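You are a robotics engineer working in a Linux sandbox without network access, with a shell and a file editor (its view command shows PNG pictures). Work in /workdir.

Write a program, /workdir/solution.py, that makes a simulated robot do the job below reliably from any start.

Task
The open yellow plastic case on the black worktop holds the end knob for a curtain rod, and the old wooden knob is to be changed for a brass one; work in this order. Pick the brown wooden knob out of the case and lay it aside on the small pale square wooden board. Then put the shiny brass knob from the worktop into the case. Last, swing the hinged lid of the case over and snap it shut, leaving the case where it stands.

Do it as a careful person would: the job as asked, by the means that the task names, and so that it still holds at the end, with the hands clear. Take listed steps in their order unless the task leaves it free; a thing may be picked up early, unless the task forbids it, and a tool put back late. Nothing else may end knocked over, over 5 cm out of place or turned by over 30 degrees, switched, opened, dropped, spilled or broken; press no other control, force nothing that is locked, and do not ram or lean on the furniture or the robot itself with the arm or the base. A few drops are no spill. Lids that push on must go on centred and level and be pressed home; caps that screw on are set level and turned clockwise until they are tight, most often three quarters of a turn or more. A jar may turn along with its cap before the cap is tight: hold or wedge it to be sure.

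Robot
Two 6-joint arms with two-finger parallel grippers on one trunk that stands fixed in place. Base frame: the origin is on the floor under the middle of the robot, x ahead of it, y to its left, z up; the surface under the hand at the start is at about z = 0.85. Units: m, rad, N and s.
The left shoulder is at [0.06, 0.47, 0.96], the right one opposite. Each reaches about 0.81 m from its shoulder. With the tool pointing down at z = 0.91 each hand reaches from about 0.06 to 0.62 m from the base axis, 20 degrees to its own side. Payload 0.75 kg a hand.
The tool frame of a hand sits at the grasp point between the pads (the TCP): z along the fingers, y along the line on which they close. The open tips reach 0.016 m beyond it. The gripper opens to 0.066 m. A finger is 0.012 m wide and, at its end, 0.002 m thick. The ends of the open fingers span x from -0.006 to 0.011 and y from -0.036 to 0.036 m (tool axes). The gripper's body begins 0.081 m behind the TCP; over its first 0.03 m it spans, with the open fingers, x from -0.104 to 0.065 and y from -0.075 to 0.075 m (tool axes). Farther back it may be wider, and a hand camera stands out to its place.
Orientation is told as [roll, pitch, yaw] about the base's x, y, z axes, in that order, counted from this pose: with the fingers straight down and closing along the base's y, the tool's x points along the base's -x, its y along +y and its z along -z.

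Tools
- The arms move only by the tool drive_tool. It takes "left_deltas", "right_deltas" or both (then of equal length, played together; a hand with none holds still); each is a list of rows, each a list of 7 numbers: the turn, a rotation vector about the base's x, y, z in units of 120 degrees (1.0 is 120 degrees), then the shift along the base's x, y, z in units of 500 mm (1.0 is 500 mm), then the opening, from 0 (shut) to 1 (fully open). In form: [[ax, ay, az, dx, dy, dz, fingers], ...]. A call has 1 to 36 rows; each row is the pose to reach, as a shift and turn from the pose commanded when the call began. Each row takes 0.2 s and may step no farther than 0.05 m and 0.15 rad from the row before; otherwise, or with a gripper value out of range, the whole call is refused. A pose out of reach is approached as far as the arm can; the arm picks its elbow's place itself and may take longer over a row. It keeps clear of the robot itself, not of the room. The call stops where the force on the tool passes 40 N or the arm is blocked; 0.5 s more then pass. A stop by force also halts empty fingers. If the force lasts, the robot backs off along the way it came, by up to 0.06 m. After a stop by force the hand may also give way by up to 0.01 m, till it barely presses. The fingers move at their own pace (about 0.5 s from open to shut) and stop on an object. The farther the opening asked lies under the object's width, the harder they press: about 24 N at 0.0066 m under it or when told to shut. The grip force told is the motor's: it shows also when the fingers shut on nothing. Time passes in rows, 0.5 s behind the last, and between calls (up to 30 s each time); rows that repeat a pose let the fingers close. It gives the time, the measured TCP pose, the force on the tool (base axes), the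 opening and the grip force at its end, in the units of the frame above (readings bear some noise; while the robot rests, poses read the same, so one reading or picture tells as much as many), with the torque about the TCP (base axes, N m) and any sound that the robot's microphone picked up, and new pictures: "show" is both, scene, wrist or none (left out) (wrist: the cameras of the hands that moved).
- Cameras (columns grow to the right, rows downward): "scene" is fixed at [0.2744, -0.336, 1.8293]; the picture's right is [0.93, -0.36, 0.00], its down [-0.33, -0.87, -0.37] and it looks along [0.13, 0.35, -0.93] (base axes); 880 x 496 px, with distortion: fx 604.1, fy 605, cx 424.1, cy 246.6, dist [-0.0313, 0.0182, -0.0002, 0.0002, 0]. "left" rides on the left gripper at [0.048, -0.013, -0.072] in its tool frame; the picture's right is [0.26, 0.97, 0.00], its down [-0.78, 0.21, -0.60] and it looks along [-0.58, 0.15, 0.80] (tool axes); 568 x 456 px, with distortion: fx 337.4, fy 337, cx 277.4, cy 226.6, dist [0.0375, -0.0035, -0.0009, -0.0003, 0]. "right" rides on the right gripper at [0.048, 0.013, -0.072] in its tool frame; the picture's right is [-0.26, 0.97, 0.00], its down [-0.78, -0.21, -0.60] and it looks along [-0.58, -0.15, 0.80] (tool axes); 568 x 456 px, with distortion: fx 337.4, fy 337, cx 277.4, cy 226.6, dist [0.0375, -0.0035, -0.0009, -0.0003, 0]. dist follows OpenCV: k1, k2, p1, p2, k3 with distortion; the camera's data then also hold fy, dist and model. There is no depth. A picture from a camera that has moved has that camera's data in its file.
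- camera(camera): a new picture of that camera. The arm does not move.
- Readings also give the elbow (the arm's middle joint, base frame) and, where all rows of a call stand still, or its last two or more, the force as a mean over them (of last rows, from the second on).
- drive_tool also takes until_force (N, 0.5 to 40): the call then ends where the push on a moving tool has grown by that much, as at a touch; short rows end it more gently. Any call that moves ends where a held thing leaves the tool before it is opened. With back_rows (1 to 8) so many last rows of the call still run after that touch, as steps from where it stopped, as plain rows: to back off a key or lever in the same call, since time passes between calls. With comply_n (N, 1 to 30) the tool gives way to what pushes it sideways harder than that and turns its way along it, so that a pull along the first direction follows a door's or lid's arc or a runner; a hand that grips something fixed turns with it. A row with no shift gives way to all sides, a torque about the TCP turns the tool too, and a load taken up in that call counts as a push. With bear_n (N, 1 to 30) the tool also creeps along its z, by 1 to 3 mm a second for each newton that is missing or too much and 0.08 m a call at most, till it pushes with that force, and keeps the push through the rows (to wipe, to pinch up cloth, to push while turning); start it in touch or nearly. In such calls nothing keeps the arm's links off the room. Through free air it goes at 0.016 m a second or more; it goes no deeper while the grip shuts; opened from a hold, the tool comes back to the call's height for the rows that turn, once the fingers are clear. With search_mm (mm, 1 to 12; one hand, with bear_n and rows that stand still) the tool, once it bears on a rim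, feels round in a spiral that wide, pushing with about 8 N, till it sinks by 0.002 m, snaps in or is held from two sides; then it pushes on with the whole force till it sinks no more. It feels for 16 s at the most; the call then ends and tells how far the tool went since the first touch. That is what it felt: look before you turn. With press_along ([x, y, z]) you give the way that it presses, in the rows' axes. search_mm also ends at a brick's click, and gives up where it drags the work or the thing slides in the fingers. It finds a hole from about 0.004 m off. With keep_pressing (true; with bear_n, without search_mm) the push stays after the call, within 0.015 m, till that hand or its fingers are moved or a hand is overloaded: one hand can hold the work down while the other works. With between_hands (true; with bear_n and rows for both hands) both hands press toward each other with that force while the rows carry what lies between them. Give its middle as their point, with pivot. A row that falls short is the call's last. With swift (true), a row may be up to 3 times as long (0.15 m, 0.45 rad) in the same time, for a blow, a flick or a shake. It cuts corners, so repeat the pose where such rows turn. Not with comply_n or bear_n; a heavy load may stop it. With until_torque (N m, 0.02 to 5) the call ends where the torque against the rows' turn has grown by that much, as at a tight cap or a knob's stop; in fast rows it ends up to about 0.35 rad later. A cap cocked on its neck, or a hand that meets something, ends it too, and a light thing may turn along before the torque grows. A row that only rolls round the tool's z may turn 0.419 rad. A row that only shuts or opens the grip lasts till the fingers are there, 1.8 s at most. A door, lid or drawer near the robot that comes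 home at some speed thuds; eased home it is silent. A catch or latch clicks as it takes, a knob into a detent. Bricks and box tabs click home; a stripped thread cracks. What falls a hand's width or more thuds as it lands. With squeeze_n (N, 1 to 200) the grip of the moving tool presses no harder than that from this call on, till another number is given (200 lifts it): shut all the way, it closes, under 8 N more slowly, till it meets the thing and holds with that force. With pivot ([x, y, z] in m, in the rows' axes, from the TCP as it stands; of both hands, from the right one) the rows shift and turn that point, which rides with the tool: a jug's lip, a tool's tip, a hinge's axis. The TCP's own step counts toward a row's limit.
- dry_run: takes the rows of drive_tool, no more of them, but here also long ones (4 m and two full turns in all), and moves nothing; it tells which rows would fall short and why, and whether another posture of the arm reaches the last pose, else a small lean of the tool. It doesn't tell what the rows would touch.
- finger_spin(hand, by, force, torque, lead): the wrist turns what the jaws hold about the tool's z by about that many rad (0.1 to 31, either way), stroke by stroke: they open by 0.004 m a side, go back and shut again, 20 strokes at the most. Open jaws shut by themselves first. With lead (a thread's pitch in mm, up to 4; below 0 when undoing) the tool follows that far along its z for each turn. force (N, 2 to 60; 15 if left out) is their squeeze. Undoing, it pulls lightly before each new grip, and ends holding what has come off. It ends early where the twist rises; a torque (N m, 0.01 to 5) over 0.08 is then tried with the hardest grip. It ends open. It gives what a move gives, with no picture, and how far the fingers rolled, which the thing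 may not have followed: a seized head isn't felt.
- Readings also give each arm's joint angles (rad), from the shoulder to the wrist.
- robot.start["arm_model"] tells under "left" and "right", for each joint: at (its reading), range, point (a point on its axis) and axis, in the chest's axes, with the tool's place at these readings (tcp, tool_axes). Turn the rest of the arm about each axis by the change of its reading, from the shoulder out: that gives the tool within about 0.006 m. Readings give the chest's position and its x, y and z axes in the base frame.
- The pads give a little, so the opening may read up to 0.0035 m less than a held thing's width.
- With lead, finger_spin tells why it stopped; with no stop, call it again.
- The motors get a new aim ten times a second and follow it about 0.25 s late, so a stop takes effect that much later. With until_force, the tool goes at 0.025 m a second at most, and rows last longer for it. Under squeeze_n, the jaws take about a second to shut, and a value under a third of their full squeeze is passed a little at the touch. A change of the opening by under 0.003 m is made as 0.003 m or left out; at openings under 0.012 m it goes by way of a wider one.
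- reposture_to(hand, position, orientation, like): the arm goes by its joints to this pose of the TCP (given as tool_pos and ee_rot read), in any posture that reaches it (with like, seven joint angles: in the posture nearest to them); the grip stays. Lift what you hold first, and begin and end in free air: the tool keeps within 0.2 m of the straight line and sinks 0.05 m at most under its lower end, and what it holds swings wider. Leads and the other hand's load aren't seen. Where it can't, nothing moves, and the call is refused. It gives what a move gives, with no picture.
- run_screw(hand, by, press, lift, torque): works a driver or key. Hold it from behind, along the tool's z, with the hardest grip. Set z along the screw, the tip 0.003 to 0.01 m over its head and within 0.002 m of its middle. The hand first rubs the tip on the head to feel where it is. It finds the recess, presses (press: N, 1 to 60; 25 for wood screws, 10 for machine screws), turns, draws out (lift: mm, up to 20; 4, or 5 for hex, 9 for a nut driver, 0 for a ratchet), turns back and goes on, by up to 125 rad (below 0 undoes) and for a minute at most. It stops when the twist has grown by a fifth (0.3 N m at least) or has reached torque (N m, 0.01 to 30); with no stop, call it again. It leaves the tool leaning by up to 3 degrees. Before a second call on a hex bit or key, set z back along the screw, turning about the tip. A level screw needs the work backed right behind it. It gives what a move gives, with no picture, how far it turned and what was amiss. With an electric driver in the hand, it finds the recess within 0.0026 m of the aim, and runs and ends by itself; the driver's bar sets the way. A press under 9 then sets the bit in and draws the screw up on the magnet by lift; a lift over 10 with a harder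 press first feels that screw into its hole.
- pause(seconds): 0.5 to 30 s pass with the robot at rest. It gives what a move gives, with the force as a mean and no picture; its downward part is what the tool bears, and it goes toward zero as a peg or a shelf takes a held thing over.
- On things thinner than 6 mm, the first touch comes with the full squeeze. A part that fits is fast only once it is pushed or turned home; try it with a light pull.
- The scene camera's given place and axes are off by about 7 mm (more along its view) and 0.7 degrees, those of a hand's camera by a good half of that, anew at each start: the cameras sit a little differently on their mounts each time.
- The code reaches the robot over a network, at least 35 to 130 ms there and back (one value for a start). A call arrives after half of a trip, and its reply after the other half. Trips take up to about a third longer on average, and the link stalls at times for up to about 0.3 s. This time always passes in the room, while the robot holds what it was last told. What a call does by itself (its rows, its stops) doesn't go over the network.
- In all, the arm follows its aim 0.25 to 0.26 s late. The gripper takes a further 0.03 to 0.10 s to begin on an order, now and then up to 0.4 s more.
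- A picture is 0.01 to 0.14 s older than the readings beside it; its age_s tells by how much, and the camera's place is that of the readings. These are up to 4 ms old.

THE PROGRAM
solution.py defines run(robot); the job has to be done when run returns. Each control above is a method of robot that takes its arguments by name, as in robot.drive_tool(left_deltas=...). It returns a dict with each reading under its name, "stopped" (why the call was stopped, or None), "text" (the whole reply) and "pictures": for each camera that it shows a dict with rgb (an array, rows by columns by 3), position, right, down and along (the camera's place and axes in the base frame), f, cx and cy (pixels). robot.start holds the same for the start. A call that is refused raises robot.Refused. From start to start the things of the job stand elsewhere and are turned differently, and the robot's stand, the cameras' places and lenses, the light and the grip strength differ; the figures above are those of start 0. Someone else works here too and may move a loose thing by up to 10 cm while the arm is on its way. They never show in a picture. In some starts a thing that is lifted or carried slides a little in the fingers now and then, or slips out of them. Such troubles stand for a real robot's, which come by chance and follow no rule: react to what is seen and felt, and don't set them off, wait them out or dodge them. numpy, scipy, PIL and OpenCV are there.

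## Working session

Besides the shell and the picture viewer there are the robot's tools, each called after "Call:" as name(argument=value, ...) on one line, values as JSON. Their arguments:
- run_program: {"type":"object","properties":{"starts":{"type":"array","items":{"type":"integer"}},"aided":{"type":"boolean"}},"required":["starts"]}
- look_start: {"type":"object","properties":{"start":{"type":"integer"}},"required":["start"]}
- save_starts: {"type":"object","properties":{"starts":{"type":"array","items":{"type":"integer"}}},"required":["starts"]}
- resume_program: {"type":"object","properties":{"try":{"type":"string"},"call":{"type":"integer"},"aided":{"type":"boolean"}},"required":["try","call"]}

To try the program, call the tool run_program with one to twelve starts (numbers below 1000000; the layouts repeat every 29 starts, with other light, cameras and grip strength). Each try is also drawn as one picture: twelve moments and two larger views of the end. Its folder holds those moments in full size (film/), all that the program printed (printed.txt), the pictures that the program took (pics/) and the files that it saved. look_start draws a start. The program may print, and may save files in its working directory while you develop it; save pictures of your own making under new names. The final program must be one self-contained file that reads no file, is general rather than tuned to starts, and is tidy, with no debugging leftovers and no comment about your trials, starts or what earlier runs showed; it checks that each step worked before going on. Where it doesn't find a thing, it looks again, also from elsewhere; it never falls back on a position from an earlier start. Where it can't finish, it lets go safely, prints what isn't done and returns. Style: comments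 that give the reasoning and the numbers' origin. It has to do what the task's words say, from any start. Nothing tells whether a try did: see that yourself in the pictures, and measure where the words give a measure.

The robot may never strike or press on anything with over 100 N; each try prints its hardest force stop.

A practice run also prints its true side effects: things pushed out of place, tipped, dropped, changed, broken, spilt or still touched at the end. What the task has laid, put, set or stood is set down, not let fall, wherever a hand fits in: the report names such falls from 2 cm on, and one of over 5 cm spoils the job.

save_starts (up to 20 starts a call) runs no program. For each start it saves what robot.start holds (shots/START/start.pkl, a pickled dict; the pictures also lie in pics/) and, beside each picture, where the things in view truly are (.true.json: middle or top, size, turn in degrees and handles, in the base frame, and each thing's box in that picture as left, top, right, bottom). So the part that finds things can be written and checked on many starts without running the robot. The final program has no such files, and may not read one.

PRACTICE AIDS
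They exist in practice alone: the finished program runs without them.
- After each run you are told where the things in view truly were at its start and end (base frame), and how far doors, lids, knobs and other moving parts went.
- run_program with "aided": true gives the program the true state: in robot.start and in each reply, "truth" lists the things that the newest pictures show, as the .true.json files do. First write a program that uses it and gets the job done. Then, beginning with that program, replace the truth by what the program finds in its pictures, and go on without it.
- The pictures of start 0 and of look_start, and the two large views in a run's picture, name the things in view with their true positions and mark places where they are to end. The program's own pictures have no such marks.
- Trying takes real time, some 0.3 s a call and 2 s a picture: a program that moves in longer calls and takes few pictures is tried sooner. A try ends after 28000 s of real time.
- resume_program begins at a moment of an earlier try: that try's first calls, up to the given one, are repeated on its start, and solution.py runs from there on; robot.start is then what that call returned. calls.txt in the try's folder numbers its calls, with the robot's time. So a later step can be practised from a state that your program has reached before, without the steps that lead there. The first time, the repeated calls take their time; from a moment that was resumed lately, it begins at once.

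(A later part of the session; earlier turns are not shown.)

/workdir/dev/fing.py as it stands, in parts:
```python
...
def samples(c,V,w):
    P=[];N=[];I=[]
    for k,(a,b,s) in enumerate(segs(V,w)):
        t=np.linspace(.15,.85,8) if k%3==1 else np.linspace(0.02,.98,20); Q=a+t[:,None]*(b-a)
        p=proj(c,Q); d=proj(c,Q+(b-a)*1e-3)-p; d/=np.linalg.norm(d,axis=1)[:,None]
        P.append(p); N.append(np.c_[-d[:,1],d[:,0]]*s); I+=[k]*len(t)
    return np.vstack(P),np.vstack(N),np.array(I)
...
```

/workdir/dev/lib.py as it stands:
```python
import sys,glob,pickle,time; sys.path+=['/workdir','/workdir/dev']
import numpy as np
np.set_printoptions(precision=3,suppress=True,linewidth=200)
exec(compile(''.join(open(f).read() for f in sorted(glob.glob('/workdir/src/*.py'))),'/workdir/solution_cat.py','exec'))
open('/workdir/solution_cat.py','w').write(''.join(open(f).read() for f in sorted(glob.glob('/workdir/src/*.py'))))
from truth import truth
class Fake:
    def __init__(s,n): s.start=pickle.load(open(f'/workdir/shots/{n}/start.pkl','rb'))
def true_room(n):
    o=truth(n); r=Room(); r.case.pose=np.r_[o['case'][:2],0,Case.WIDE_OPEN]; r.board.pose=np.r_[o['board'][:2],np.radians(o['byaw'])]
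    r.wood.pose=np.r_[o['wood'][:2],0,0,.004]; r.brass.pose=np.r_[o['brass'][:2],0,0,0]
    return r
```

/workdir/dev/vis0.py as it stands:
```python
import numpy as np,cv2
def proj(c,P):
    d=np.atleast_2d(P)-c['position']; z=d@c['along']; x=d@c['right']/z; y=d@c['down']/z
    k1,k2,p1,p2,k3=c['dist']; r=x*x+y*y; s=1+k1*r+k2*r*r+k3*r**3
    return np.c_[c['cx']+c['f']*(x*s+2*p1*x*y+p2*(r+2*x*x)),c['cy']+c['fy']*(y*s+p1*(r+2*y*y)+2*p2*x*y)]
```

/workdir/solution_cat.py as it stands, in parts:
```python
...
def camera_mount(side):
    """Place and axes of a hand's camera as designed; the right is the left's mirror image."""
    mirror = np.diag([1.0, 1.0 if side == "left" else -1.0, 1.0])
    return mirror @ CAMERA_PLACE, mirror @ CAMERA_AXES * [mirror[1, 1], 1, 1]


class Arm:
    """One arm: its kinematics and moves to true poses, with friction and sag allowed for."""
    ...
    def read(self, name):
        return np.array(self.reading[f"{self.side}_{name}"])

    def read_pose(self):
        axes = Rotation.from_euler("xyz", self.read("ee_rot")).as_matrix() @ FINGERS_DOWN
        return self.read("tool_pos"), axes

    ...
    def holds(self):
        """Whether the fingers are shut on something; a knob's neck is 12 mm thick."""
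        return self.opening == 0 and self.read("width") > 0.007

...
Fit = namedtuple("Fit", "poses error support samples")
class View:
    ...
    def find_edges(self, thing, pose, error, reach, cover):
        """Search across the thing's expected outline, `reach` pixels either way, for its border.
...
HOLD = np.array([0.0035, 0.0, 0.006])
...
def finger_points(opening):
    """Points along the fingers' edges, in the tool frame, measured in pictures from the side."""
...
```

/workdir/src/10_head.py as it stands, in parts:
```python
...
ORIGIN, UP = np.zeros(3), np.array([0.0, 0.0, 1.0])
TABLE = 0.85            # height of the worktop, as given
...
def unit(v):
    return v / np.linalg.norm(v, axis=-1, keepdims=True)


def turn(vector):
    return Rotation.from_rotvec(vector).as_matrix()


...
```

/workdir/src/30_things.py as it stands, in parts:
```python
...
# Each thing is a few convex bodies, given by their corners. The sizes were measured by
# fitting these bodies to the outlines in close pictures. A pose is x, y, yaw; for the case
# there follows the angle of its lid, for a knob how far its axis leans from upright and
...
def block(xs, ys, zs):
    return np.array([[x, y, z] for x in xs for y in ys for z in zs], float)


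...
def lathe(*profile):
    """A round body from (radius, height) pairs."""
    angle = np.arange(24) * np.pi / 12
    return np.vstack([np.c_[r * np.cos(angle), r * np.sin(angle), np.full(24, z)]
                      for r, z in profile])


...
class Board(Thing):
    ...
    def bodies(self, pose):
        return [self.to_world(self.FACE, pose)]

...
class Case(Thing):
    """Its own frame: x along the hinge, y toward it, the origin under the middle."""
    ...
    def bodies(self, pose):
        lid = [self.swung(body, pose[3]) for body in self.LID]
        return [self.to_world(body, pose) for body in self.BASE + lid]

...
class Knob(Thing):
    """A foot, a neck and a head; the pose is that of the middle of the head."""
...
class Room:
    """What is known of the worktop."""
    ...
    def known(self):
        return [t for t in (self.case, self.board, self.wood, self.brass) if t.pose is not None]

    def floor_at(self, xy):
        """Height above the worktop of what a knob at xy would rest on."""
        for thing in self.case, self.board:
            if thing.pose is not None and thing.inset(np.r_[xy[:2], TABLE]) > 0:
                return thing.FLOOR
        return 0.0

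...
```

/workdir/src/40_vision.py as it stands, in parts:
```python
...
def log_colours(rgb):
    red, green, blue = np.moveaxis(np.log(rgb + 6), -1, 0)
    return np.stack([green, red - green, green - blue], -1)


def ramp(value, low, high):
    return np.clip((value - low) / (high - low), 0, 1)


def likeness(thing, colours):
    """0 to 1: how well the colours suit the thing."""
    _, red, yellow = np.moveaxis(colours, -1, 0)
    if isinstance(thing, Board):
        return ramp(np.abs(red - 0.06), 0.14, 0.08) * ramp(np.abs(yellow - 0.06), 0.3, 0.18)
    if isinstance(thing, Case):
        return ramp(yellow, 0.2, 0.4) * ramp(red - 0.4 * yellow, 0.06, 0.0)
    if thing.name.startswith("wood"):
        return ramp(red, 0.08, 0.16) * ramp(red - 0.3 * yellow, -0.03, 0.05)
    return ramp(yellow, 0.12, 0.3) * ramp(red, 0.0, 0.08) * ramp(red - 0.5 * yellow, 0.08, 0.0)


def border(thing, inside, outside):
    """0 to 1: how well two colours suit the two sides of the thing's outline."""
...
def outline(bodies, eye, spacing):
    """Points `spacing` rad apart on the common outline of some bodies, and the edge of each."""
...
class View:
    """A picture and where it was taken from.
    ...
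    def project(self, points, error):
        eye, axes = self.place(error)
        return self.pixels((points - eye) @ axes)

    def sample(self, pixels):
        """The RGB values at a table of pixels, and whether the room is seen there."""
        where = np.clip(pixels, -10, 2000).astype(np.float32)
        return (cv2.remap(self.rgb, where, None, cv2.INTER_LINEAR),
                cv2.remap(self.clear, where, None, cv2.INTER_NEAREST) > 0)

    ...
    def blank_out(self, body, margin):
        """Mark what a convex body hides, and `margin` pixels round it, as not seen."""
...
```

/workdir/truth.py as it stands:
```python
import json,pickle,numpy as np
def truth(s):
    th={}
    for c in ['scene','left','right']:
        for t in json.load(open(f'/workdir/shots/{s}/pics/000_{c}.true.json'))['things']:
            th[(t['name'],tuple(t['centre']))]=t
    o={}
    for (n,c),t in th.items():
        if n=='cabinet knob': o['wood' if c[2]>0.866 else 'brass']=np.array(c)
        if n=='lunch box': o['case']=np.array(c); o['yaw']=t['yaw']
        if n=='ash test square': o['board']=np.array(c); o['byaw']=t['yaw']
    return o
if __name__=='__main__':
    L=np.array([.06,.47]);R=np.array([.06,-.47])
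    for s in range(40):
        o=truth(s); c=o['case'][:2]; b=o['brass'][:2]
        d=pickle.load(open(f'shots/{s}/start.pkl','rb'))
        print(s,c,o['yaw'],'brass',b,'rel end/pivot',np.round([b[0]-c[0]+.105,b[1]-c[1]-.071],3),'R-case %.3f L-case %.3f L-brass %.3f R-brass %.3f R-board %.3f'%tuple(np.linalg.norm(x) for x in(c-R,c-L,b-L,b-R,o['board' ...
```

View /tmp/z.jpg

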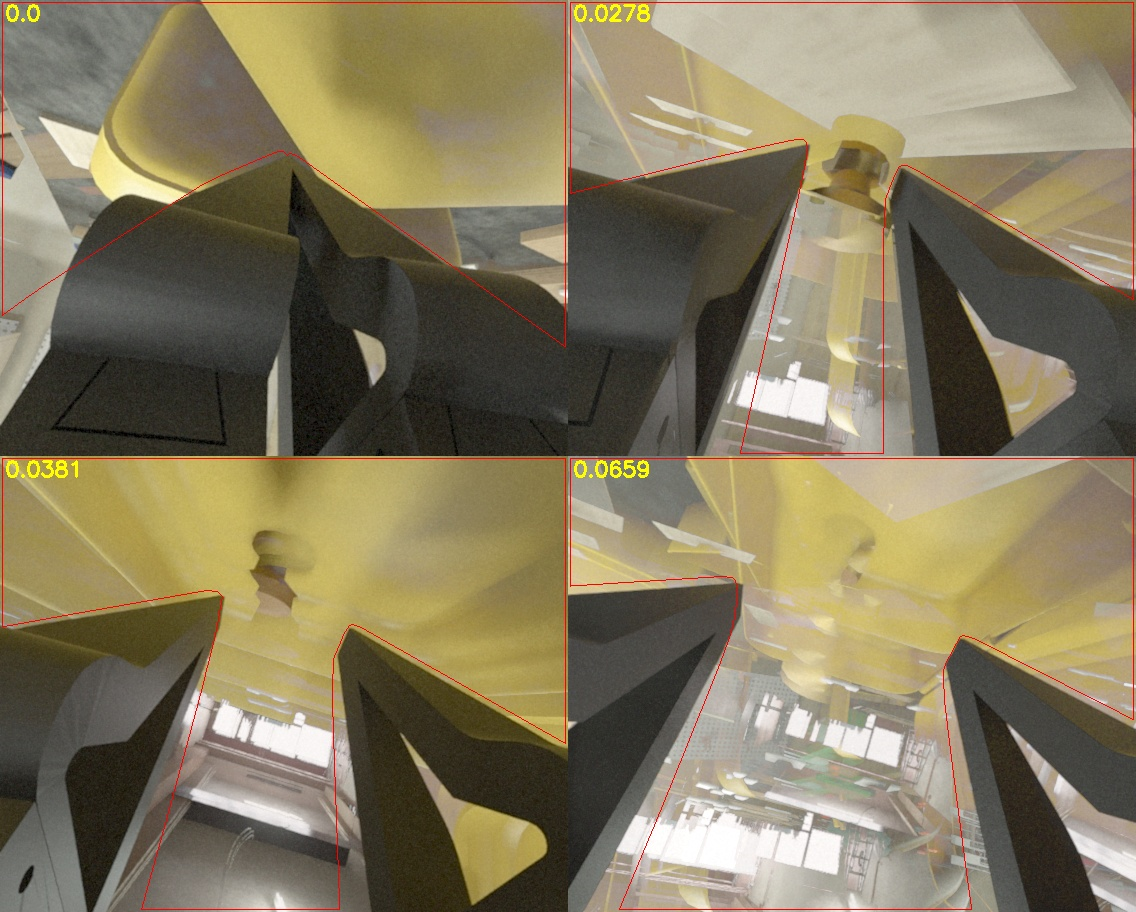

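```bash
cd /workdir; cat >> src/40_vision.py <<'E'


class HandView(View):
    """A hand camera's picture; its error is that of the hand's pose as last estimated."""
    # The edge of a finger as its camera sees it: along the back, over the tip, down the pad.
    FINGER_EDGE = np.array([[0.0166, 0.0167, -0.02], [0.0095, 0.00025, 0.0164],
                            [-0.0006, 0.0, 0.0157], [-0.017, 0.0044, -0.03]])
    KNUCKLE = block([0.0, 0.031], [0.0, 0.026], [-0.08, -0.047])

    def __init__(self, picture, grey, arm):
        super().__init__(picture, grey)
        self.arm, self.width = arm, float(arm.read("width"))
        # The readings are off by 2 to 6 degrees and about a centimetre.
        self.doubt = np.repeat([0.008, 0.045], 3)

    def mount(self, offset):
        """Put the camera where it is, `offset` from its designed place, and blank out the hand."""
        arm = self.arm
        self.pivot, tool = arm.pose()
        self.eye = self.pivot + arm.twist @ (self.eye - arm.read_pose()[0]) + tool @ offset
        self.axes = arm.twist @ self.axes
        finger = finger_points(0.0)
        for body, side in product([finger[:len(finger) // 2], self.KNUCKLE], [1, -1]):
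            self.blank_out(self.pivot + (body + [0.0, self.width / 2, 0.0]) * [1, side, 1] @ tool.T, 3)
        if arm.holds():
            held = lathe((0.014, -0.024), (0.02, -0.008), (0.02, 0.008), (0.012, 0.014))
            self.blank_out(self.pivot + tool @ HOLD + held, 3)

    def finger_contrast(self, offsets, reach):
        """For each offset of the camera, how much darker than their surroundings the fingers are."""
        place, axes = camera_mount(self.arm.side)
        parts = np.r_[np.linspace(0.02, 0.98, 20), np.linspace(1.15, 1.85, 8), np.linspace(2.02, 2.98, 20)]
        edge = np.array([np.interp(np.r_[parts, parts + 0.001], range(4), c) for c in self.FINGER_EDGE.T]).T
        brightness = np.log(self.rgb.mean(2) + 8)
        total = 0.0
        for side in 1, -1:
            points, further = np.split((edge + [0.0, self.width / 2, 0.0]) * [1, side, 1] - place, 2)
            outward = side * unit(self.pixels(further @ axes) - self.pixels(points @ axes))[:, ::-1] * [-1, 1]
            pixels = self.pixels((points - offsets[:, None]) @ axes)
            outside, inside = (cv2.remap(brightness, (pixels + way * outward).astype(np.float32), None,
                                         cv2.INTER_LINEAR, borderMode=cv2.BORDER_REPLICATE)
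                               for way in (reach, -reach))
            total += np.clip(outside - inside, -0.1, 0.3).mean(1)
        return total


def mount_offset(views):
    """How far a hand's camera sits from its designed place: up to 12 mm, to 0.3 mm."""
    best = ORIGIN
    for steps, reach in (np.arange(-12, 13) * 0.001, 2.5), (np.arange(-5, 6) * 0.0003, 1.5):
        offsets = best + block(steps, steps, steps)
        best = offsets[sum(view.finger_contrast(offsets, reach) for view in views).argmax()]
    return best


class Eyes:
    """Keeps the room, and each arm's idea of where its hand is, in step with the pictures."""
    COARSE, FINE = (40, 20, 10, 5, 3), (12, 6, 3, 3)
    SUPPORT = 0.5           # true fits are borne out along most of the outline, false ones are not

    def __init__(self, robot, room, arms):
        self.robot, self.room = robot, room
        pictures = robot.start["pictures"]
        # The worktop fills most of every picture at the start.
        self.greys = {name: np.median(log_colours(picture["rgb"].astype(np.float32)), axis=(0, 1))
                      for name, picture in pictures.items()}
        self.finger_views = {arm: [HandView(pictures[arm.side], ORIGIN, arm)] for arm in arms}
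        self.mounts = {}
        self.mistaken = []          # (thing, place) where a hand's camera found nothing

    def view(self, arm):
        name = "scene" if arm is None else arm.side
        picture = self.robot.camera(camera=name)["pictures"][name]
        if arm is None:
            return View(picture, self.greys[name])
        view, views = HandView(picture, self.greys[name], arm), self.finger_views[arm]
        # The dark fingers show poorly against the worktop, so a few backgrounds are pooled.
        if arm not in self.mounts or len(views) < 5 and view.width > 0.03:
            views += [view] * (view.width > 0.03)
            self.mounts[arm] = mount_offset(views)
        view.mount(self.mounts[arm])
        return view

    def doubt_in(self, thing, pose, shift, lid=0.03):
        """How unsure a pose is, given the doubt in its place."""
        if isinstance(thing, Knob):
            lying = np.sin(pose[3]) > 0.7
            return np.array([shift, shift, 0.3 * lying, 0.05 * lying, 0.0])
        return np.array([shift, shift, 5 * shift, lid][:len(pose)])

    def holds_up(self, fit, thing):
        """Whether a fit is borne out, along at least a third of a knob's outline."""
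        return fit.support[thing] > self.SUPPORT and fit.samples[thing] >= 20

    def look(self, arm, thing):
        """Look for a thing with a hand's camera, or with the fixed one if `arm` is None."""
        view, room = self.view(arm), self.room
        poses, error = {}, np.zeros(6)
        # The big things come first: they tell the camera's error, and where knobs can rest.
        for big in room.case, room.board:
            fit = None if big.pose is None else view.fit(
                {big: (big.pose, self.doubt_in(big, big.pose, 0.003 if arm else 0.015))}, error, self.COARSE)
            if (fit is None or not self.holds_up(fit, big)) and (big is thing or arm is None):
                fit = self.search_big(view, big, error)
            if fit is not None and self.holds_up(fit, big):
                poses[big], error = fit.poses[big], fit.error
                big.pose = poses[big] if arm is None or big.pose is None else big.pose
        if isinstance(thing, Knob):
            fit = self.search_knob(view, thing, error, arm)
            if fit is not None and self.holds_up(fit, thing):
                poses[thing], error = fit.poses[thing], fit.error
            elif arm is not None and thing.pose is not None:
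                self.mistaken.append((thing, thing.pose[:2]))
        if poses:
            fit = view.fit({seen: (pose, self.doubt_in(seen, pose, 0.005)) for seen, pose in poses.items()},
                           error, self.FINE[2:], room.case if room.case.pose is not None else None)
            self.last = view, fit
            for seen, pose in fit.poses.items():
                seen.pose, error = pose, fit.error
        if arm is None:
            self.map_clutter(view, error)
        else:
            arm.shift, arm.twist = arm.shift + error[:3], turn(error[3:]) @ arm.twist
        log('  look', arm and arm.side, thing.name, {t.name[:4]: (round(float(fit.support[t]), 2), fit.samples[t]) for t in poses})
        return thing in poses

    def worktop(self, view, error, height, step):
        """A grid over the worktop in reach at some height, and where the picture shows it."""
        x, y = np.meshgrid(np.arange(0.2, 0.8, step), np.arange(-0.6, 0.6, step), indexing="ij")
        points = np.stack([x, y, np.full_like(x, TABLE + height)], -1)
        return points, view.project(points, error)

    def search_big(self, view, thing, error):
        """Try the case or the board, at every yaw, on each patch of its colour and size."""
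        points, pixels = self.worktop(view, error, 0.05 if thing is self.room.case else thing.FLOOR, 0.004)
        rgb, seen = view.sample(pixels)
        colours = view.colours(rgb)
        patches = seen & (likeness(thing, colours) > 0.5) & (colours[..., 0] > 0.3)
        count, labels = cv2.connectedComponents(cv2.erode(patches.astype(np.uint8), np.ones((3, 3))))
        if thing is self.room.board:
            turns = [[yaw] for yaw in np.radians([0, 30, 60])]
        elif thing.pose is None:
            turns = [[yaw, Case.WIDE_OPEN] for yaw in np.radians(np.arange(0, 360, 30))]
        else:
            turns = [[thing.pose[2] + yaw, lid] for yaw in (0.0, -0.5, 0.5) for lid in (0.0, 1.0, Case.WIDE_OPEN)]
        fits = []
        for patch in (points[labels == label] for label in range(1, count)):
            if 0.25 < len(patch) * 0.004 ** 2 / thing.SIZE ** 2 < 4:
                for rest in turns:
                    middle = np.vstack(thing.bodies(np.r_[0.0, 0.0, rest])).mean(0)
                    pose = np.r_[(patch.mean(0) - middle)[:2], rest]
                    fits.append(view.fit({thing: (pose, self.doubt_in(thing, pose, 0.05, 0.3))}, error, self.COARSE))
        return max(fits, key=lambda fit: fit.support[thing], default=None)

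    def knob_spots(self, view, knob, error):
        """The places, best first, where a blob of the knob's colour and size stands out."""
        points, pixels = self.worktop(view, error, 0.018, 0.003)
        radius = view.focus * Knob.RADIUS / np.linalg.norm(points - view.place(error)[0], axis=-1)
        rgb, seen = view.sample(pixels)
        rows = seen & (likeness(knob, view.colours(rgb)) > 0.3)
        if not rows.any():
            return []
        angles = np.arange(12) * np.pi / 6
        ring = radius[rows, None, None] * np.c_[np.cos(angles), np.sin(angles)]
        inside, _ = view.sample(pixels[rows, None] + 0.45 * ring)
        outside, seen = view.sample(pixels[rows, None] + 1.6 * ring)
        score = np.zeros(rows.shape, np.float32)
        score[rows] = np.where(seen, border(knob, view.colours(inside), view.colours(outside)), 0.5).mean(1)
        score = cv2.GaussianBlur(score, (0, 0), 1.0)
        peaks = (score > 0.2) & (score == cv2.dilate(score, np.ones((9, 9))))
        return list(points[peaks][np.argsort(-score[peaks]), :2])

    def search_knob(self, view, knob, error, arm):
        """Fit the knob where it is expected and wherever it may be, in each way it can rest."""
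        room = self.room
        taken = [other.pose[:2] for other in (room.wood, room.brass) if other is not knob and other.pose is not None]
        if arm is None:
            taken += [place for thing, place in self.mistaken if thing is knob]
        spots = [spot for spot in self.knob_spots(view, knob, error)
                 if all(np.linalg.norm(spot - place) > 0.02 for place in taken)][:5]
        upright, lying, upended = Knob.RESTS
        rests = [(yaw, lying) for yaw in np.radians(np.arange(0, 360, 45))] + [(0.0, upended), (np.pi, upended)]
        guesses = [] if knob.pose is None else [np.r_[knob.pose[:4], room.floor_at(knob.pose)]]
        guesses += [np.r_[spot, 0.0, upright, room.floor_at(spot)] for spot in spots]
        # A blob's middle is not the head of a lying knob, but 7 mm toward its foot.
        guesses += [np.r_[spot + 0.007 * np.sin(lean) * np.array([np.cos(yaw), np.sin(yaw)]), yaw, lean,
                          room.floor_at(spot)] for spot in spots[:3] for yaw, lean in rests]
        best, best_score = None, 0.0
        for pose in guesses:
            fit = view.fit({knob: (pose, self.doubt_in(knob, pose, 0.02))}, error,
                           self.FINE if arm else (4, 3, 2), room.case if room.case.pose is not None else None)
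            # Upright is by far the likeliest, and other rests have more freedom to fit by chance.
            score = fit.support[knob] * min(fit.samples[knob] / 30, 1) - 0.05 * (pose[3] != upright)
            if score > best_score:
                best, best_score = fit, score
            if best_score > 0.75:
                break
        return best

    def map_clutter(self, view, error):
        """Map whatever is lighter or more colourful than the worktop and is not a known thing."""
        room = self.room
        for thing in room.known():
            view.blank_out(np.vstack(thing.bodies(thing.pose)), 6)
        cells = np.stack(np.indices(room.MAP_SIZE), -1) * room.MAP_CELL + room.MAP_CORNER
        rgb, seen = view.sample(view.project(np.dstack([cells, np.full(room.MAP_SIZE, TABLE + 0.015)]), error))
        colours = view.colours(rgb)
        odd = seen & ((colours[..., 0] > 0.6) | (np.linalg.norm(colours[..., 1:], axis=-1) > 0.2))
        odd = cv2.morphologyEx(odd.astype(np.uint8), cv2.MORPH_OPEN, np.ones((2, 2)))
        room.clutter = np.minimum(cv2.distanceTransform(1 - odd, cv2.DIST_L2, 3) * room.MAP_CELL, 1.0)
E
cat >> dev/lib.py <<'E'

LOGS=[]
def log(*a): LOGS.append(a)
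def draw(view,fit,gamma=.75):
    im=(255*(view.picture['rgb'][...,::-1]/255.)**gamma).astype(np.uint8).copy()
    cs,_=cv2.findContours(view.clear,cv2.RETR_LIST,cv2.CHAIN_APPROX_NONE); cv2.drawContours(im,cs,-1,(160,80,0),1)
    if fit is not None:
        eye,ax=view.place(fit.error)
        for t,p in fit.poses.items():
            P,_=outline(t.bodies(p),eye,4/view.focus)
            for q in view.project(P,fit.error): 
                if abs(q).max()<2000: cv2.circle(im,tuple(q.round().astype(int)),1 if isinstance(view,HandView) else 0,(0,0,255) if not isinstance(t,Knob) else (255,255,0),-1)
    return im
def montage(ims,out='/tmp/z.jpg',n=None,W=1704):
    ims=list(ims); n=n or (3 if len(ims)<=9 else 4 if len(ims)<=16 else 5 if len(ims)<=25 else 6)
    while len(ims)%n: ims.append(ims[0]*0)
    M=np.vstack([np.hstack(ims[i:i+n]) for i in range(0,len(ims),n)]); s=min(1,W/M.shape[1])
    cv2.imwrite(out,cv2.resize(M,None,fx=s,fy=s,interpolation=cv2.INTER_AREA))
E
cat > dev/vs.py <<'E'
# scene-camera finding on saved starts
from lib import *
import os
class R(Fake):
    def camera(s,camera): return s.start
ids=[int(a) for a in sys.argv[1:]] or sorted(int(d) for d in os.listdir('/workdir/shots') if d.isdigit())
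for n in ids:
    f=R(n); arms=[Arm(f,'left'),Arm(f,'right')]; r=Room(); e=Eyes(f,r,arms); o=truth(n); t0=time.time(); s='%3d'%n; off=0
    for k in('case','board','wood','brass'):
        th=getattr(r,k); ok=e.look(None,th)
        if not ok: s+=' | %s MISSING'%k; continue
        fit=e.last[1]; d=(th.pose[:2]-o.get(k,np.zeros(2))[:2])*1000
        if k=='case': off=d
        s+=' | %s %.2f/%d %s'%(k,fit.support[th],fit.samples[th],(d if k=='case' else d-off).round().astype(int))
        if k=='case': s+=' y%.1f l%.0f dz%.0f'%(*np.degrees(th.pose[2:]),fit.error[2]*1e3)
        if k=='board': s+=' y%.0f'%((np.degrees(th.pose[2])-o['byaw']+45)%90-45)
        if k in('wood','brass') and th.pose[3]: s+=' LEAN%.0f'%np.degrees(th.pose[3])
    print(s,'%.1fs'%(time.time()-t0),flush=True)
E
cd dev; python3 vs.py 0 1 2 3 4 5
```

```text
  0 | case 0.74/148 [-5  7] y-0.6 l105 dz1 | board 0.98/79 [-1  0] y-0 | wood 0.76/25 [ 33 358] LEAN167 | brass 0.95/26 [3 2] 0.6s
  1 | case 0.80/147 [9 3] y0.5 l105 dz-5 | board 0.98/77 [ 2 -1] y0 | wood 0.62/32 [ 20 357] | brass 0.79/31 [-5  2] 0.5s
  2 | case 0.77/144 [-5  2] y-0.5 l105 dz3 | board 0.74/78 [-2  2] y0 | wood 0.77/25 [-7  1] LEAN78 | brass 0.93/20 [2 1] 1.1s
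  3 | case 0.81/149 [-14 -15] y-0.8 l106 dz-2 | board 1.00/78 [-3  1] y-0 | wood 0.61/31 [ 33 353] | brass 0.86/32 [1 2] 0.5s
  4 | case 0.84/149 [-9  9] y-0.2 l105 dz1 | board 0.97/79 [0 1] y-0 | wood 0.86/31 [3 0] | brass 0.88/30 [0 2] 0.4s
  5 | case 0.76/146 [8 9] y0.4 l105 dz-5 | board 0.82/80 [2 0] y0 | wood 0.72/26 [ 27 352] LEAN79 | brass 0.92/24 [0 2] 0.7s
```

```bash
cd /workdir/dev; cat > vs2.py <<'E'
from lib import *
from vis0 import proj
class R(Fake):
    def camera(s,camera): return s.start
ims=[]
for n in map(int,sys.argv[2:]):
    f=R(n); arms=[Arm(f,'left'),Arm(f,'right')]; r=Room(); e=Eyes(f,r,arms); o=truth(n); e.look(None,r.case); err=e.last[1].error
    k=getattr(r,sys.argv[1]); v=e.view(None); xy=o[sys.argv[1]][:2]+r.case.pose[:2]-o['case'][:2]
    p=np.r_[xy,0,0,r.floor_at(xy)]; fit=v.fit({k:(p,e.doubt_in(k,p,.02))},err,(4,3,2),r.case)
    sp=e.knob_spots(v,k,err); d=[np.linalg.norm(s-xy) for s in sp]
    c=v.project(np.r_[xy,.865],err).round().astype(int)
    print(n,'sup %.2f'%fit.support[k],fit.samples[k],'rank',int(np.argmin(d)) if d else None,'of',len(d),'%.0f mm'%(min(d,default=1)*1000),((fit.poses[k][:2]-xy)*1000).round())
    Z=8; im=cv2.getRectSubPix(v.picture['rgb'][...,::-1].copy(),(35,35),tuple(map(float,c))); im=cv2.resize((255*(im/255.)**.8).astype(np.uint8),None,fx=Z,fy=Z,interpolation=cv2.INTER_CUBIC)
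    ed,si,q=v.find_edges(k,fit.poses[k],fit.error,2,r.case)
    P,_=outline(k.bodies(fit.poses[k]),v.place(fit.error)[0],1/v.focus)
    for u in v.project(P,fit.error): cv2.circle(im,tuple(((u-c+17.5)*Z).astype(int)),1,(255,255,0),-1)
    for u,w in zip(v.pixels(si),q): cv2.circle(im,tuple(((u-c+17.5)*Z).astype(int)),3,(0,int(255*w),int(255*(1-w))),-1)
    cv2.putText(im,str(n),(5,20),0,.7,(255,255,255),2); ims.append(im)
montage(ims,n=6)
E
python3 vs2.py wood 0 1 2 3 4 5 6 7 8 9 10 11
```

```text
0 sup 0.63 26 rank 2 of 20 9 mm [-0.  0.]
1 sup 0.84 31 rank 1 of 45 0 mm [-2. -1.]
2 sup 0.97 22 rank 0 of 37 2 mm [-2. -0.]
3 sup 0.86 32 rank 1 of 36 2 mm [-1. -1.]
4 sup 0.95 31 rank 0 of 12 3 mm [-1. -0.]
5 sup 0.93 23 rank 0 of 31 4 mm [ 1. -0.]
6 sup 0.90 29 rank 0 of 48 2 mm [-1. -0.]
7 sup 0.97 26 rank 0 of 11 2 mm [-1. -1.]
8 sup 0.96 24 rank 0 of 30 2 mm [-0. -0.]
9 sup 0.97 26 rank 0 of 21 4 mm [-1. -3.]
10 sup 0.84 32 rank 0 of 53 1 mm [-1. -1.]
11 sup 0.87 30 rank 1 of 32 0 mm [-1. -0.]
```

View /tmp/z.jpg

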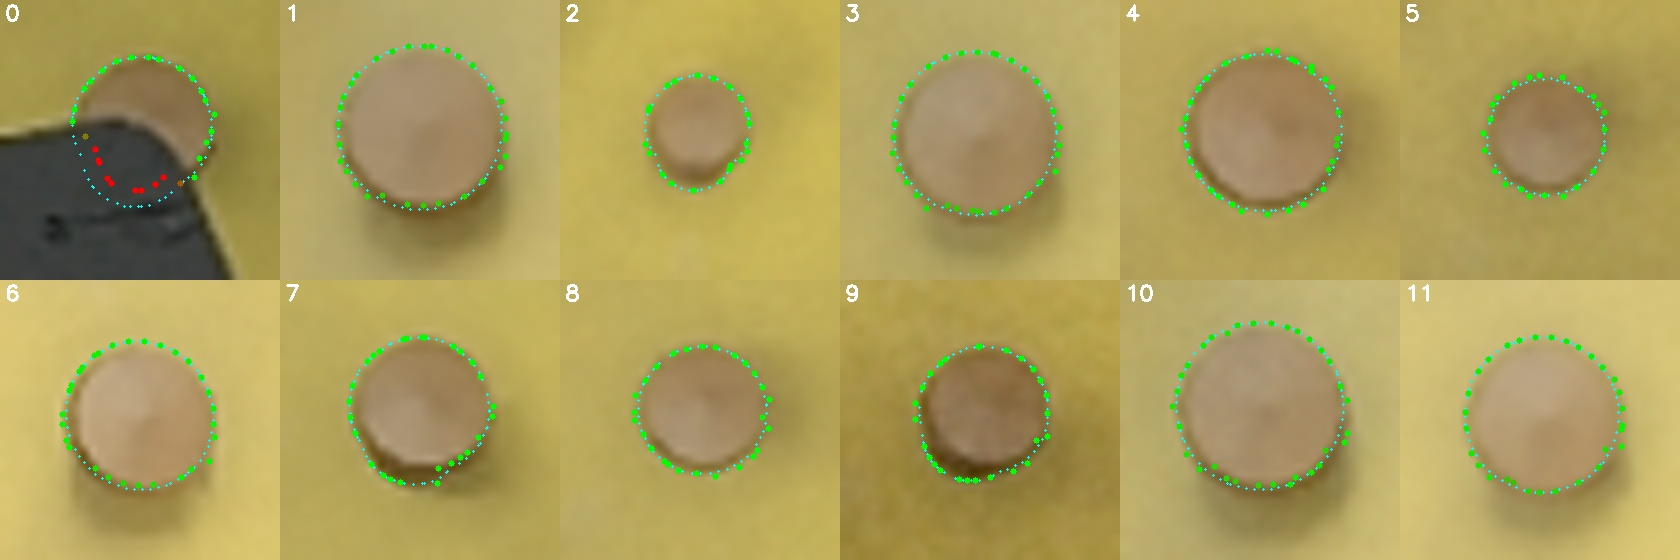

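```bash
cd /workdir; cat > dev/sub.py <<'E'
def sub(f,*prs):
    f='/workdir/'+f; s=open(f).read()
    for a,b in prs:
        assert a in s,(f,a)
        s=s.replace(a,b)
    open(f,'w').write(s)
def between(f,a,b,new):
    f='/workdir/'+f; s=open(f).read(); i=s.index(a); j=s.index(b,i) if b else len(s)
    open(f,'w').write(s[:i]+new+s[j:])
E
cd dev; python3 - <<'E'
from sub import *
between('src/40_vision.py','    def search_knob(','    def map_clutter(','''    def search_knob(self, view, knob, error, arm):
        """Fit the knob where it is expected and wherever it may be, in each way it can rest."""
        room = self.room
        expected = (room.case.pose if knob.pose is None else knob.pose)[:2]
        taken = [other.pose[:2] for other in (room.wood, room.brass) if other is not knob and other.pose is not None]
        if arm is None:
            taken += [place for thing, place in self.mistaken if thing is knob]
        spots = [spot for spot in self.knob_spots(view, knob, error)
                 if all(np.linalg.norm(spot - place) > 0.02 for place in taken)][:6]
        upright, lying, upended = Knob.RESTS
        rests = [(yaw, lying) for yaw in np.radians(np.arange(0, 360, 45))] + [(0.0, upended), (np.pi, upended)]
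        likely = [] if knob.pose is None else [knob.pose[:4]]
        likely += [np.r_[spot, 0.0, upright] for spot in spots]
        # A blob's middle is not the head of a lying knob, but 7 mm toward its foot.
        fallen = [np.r_[spot + 0.007 * np.sin(lean) * np.array([np.cos(yaw), np.sin(yaw)]), yaw, lean]
                  for spot in spots[:3] for yaw, lean in rests]

        def rated(guess):
            pose = np.r_[guess, room.floor_at(guess)]
            fit = view.fit({knob: (pose, self.doubt_in(knob, pose, 0.02))}, error,
                           self.FINE if arm else (4, 3, 2), room.case)
            # Upright is by far the likeliest, and other rests have more freedom to fit by chance.
            return (fit.support[knob] * self.holds_up(fit, knob) - 0.08 * (pose[3] != upright)
                    - 0.5 * np.linalg.norm(pose[:2] - expected)), fit

        fits = [rated(guess) for guess in likely]
        if max(map(cost_of, fits), default=0.0) < 0.75:
            fits += [rated(guess) for guess in fallen]
        return max(fits, key=cost_of, default=(0.0, None))[1]

''')
sub('src/40_vision.py',('return ramp(red, 0.08, 0.16) * ramp(red - 0.3 * yellow, -0.03, 0.05)','return ramp(red, 0.08, 0.16) * ramp(red - 0.3 * yellow, -0.03, 0.05) * ramp(red - 0.3 * yellow, 0.4, 0.3)'),
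('and fit.samples[thing] >= 20','and fit.samples[thing] >= 16'),
("self.FINE[2:], room.case if room.case.pose is not None else None)","self.FINE[2:], room.case)"))
E
python3 vs.py > /tmp/vs.txt; python3 - <<'E'
import re,numpy as np
S={k:[] for k in('case','board','wood','brass')}
for l in open('/tmp/vs.txt'):
    bad='MISS' in l or 'LEAN' in l
    for k,s,n,a,b in re.findall(r'(\w+) (\d\.\d+)/(\d+) \[ *(-?\d+) +(-?\d+)\]',l):
        S[k].append(float(s)); bad|=max(abs(int(a)),abs(int(b)))>(30 if k=='case' else 7) or float(s)<.65
    if bad: print(l,end='')
for k in S: print(k,len(S[k]),np.percentile(S[k],[0,5,25,50,100]))
E
```

```text
  0 | case 0.74/148 [-5  7] y-0.6 l105 dz1 | board 0.98/79 [-1  0] y-0 | wood 0.60/29 [1 0] | brass 0.93/26 [2 2] 0.8s
 15 | case 0.85/145 [-6 -2] y0.1 l104 dz10 | board 0.92/77 [2 2] y0 | wood 0.80/28 [0 0] | brass 0.64/29 [ 0 -2] 0.9s
 17 | case 0.96/87 [5 4] y360.1 l105 dz-4 | board 0.99/68 [ 2 -1] y0 | wood 0.54/22 [ 192 -374] | brass 0.95/28 [ 0 -2] 0.8s
 28 | case 0.79/147 [-7  3] y360.9 l105 dz1 | board 0.78/79 [ 6 -1] y1 | wood 0.96/21 [ 0 -1] | brass 0.70/20 [332 272] LEAN167 0.9s
 46 | case 0.75/91 [  8 135] y178.3 l76 dz-1 | board 0.99/70 [  -3 -136] y-1 | wood 0.95/27 [   1 -126] | brass 0.65/28 [ 585 -243] 0.9s
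 57 | case 0.73/148 [ 8 17] y0.3 l104 dz3 | board 0.94/79 [1 0] y-0 | wood 0.98/24 [ 0 -1] | brass 0.59/15 [4 6] LEAN78 0.8s
 75 | case 0.66/156 [-4 -8] y359.7 l104 dz-7 | board 0.99/67 [0 0] y-0 | wood 0.63/33 [ 9 22] | brass 0.62/16 [382 414] LEAN79 1.1s
 86 | case 0.73/148 [-9  4] y-0.6 l104 dz2 | board 1.00/79 [-1 -1] y-1 | wood 0.95/19 [ 0 -2] | brass 0.57/21 [   2 -162] LEAN79 0.9s
104 | case 0.67/155 [-13  17] y0.4 l104 dz-2 | board 1.00/68 [ 3 -3] y1 | wood 0.81/24 [ 7 11] LEAN78 | brass 0.65/18 [130 437] LEAN79 1.2s
115 | case 0.67/145 [-2 21] y360.0 l105 dz-7 | board 0.98/71 [1 0] y-0 | wood 0.92/27 [ 3 13] | brass 0.76/16 [ 169 -165] LEAN79 0.8s
133 | case 0.70/149 [-7  8] y-0.3 l104 dz5 | board MISSING | wood 0.97/21 [ 0 -1] | brass 0.46/13 [ 173 -171] LEAN167 1.0s
144 | case 0.76/149 [2 4] y-0.0 l104 dz-1 | board 0.99/80 [1 0] y-0 | wood 0.98/21 [ 1 -1] | brass 0.51/15 [ -1 -50] 0.9s
162 | case 0.73/146 [22 13] y360.7 l105 dz-6 | board MISSING | wood 0.96/22 [0 0] | brass 0.62/17 [ 181 -167] LEAN79 1.0s
173 | case 0.66/156 [-2  3] y360.4 l105 dz-0 | board 1.00/66 [2 3] y-0 | wood 0.77/27 [ 5 16] LEAN78 | brass 0.56/17 [   7 -149] LEAN79 1.2s
202 | case 0.67/147 [ 3 -5] y-0.1 l105 dz-2 | board 1.00/72 [-3  4] y-0 | wood 0.93/31 [-1  7] | brass 0.71/25 [ 176 -160] LEAN79 0.9s
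209 | case 0.86/147 [ 4 -4] y359.7 l104 dz10 | board 0.94/78 [0 1] y-0 | wood 0.78/30 [1 0] | brass 0.90/28 [0 3] LEAN167 0.9s
213 | case 0.81/146 [ 8 -7] y0.1 l105 dz-3 | board 0.83/79 [ 1 -1] y0 | wood 0.84/23 [1 1] | brass 0.56/19 [ 101 -279] LEAN79 0.9s
218 | case 0.69/146 [-3 -5] y-0.1 l105 dz-0 | board 0.50/78 [-1  1] y1 | wood 0.97/24 [0 0] | brass 0.87/22 [1 0] 0.7s
219 | case 0.76/144 [ -8 -10] y0.1 l106 dz-1 | board 0.64/80 [ 1 -1] y0 | wood 0.83/23 [0 0] | brass 0.85/23 [-1  1] 0.6s
case 80 [0.66 0.67 0.75 0.81 0.96]
board 78 [0.5   0.774 0.95  0.98  1.   ]
wood 80 [0.54   0.7795 0.83   0.88   0.98  ]
brass 80 [0.46   0.5695 0.7975 0.85   0.96  ]
```

```bash
cd /workdir/dev; cat > vs3.py <<'E'
from lib import *
class R(Fake):
    def camera(s,camera): return s.start
ims=[]
for n in map(int,sys.argv[1:]):
    f=R(n); arms=[Arm(f,'left'),Arm(f,'right')]; r=Room(); e=Eyes(f,r,arms)
    for k in('case','board','wood','brass'): e.look(None,getattr(r,k))
    v,fit=e.last; v.clear[:]=1; im=draw(v,Fit({t:t.pose for t in r.known()},fit.error,0,0))
    cells=np.argwhere(r.clutter==0)*r.MAP_CELL+r.MAP_CORNER
    for q in v.project(np.c_[cells,np.full(len(cells),.865)],fit.error): cv2.circle(im,tuple(q.round().astype(int)),0,(0,255,0),-1)
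    cv2.putText(im,str(n),(5,20),0,.7,(255,255,255),2); ims.append(im)
montage(ims,n=2,W=1760)
E
python3 vs3.py 17 46 75 133 162 218
```

```text
(no output)
```

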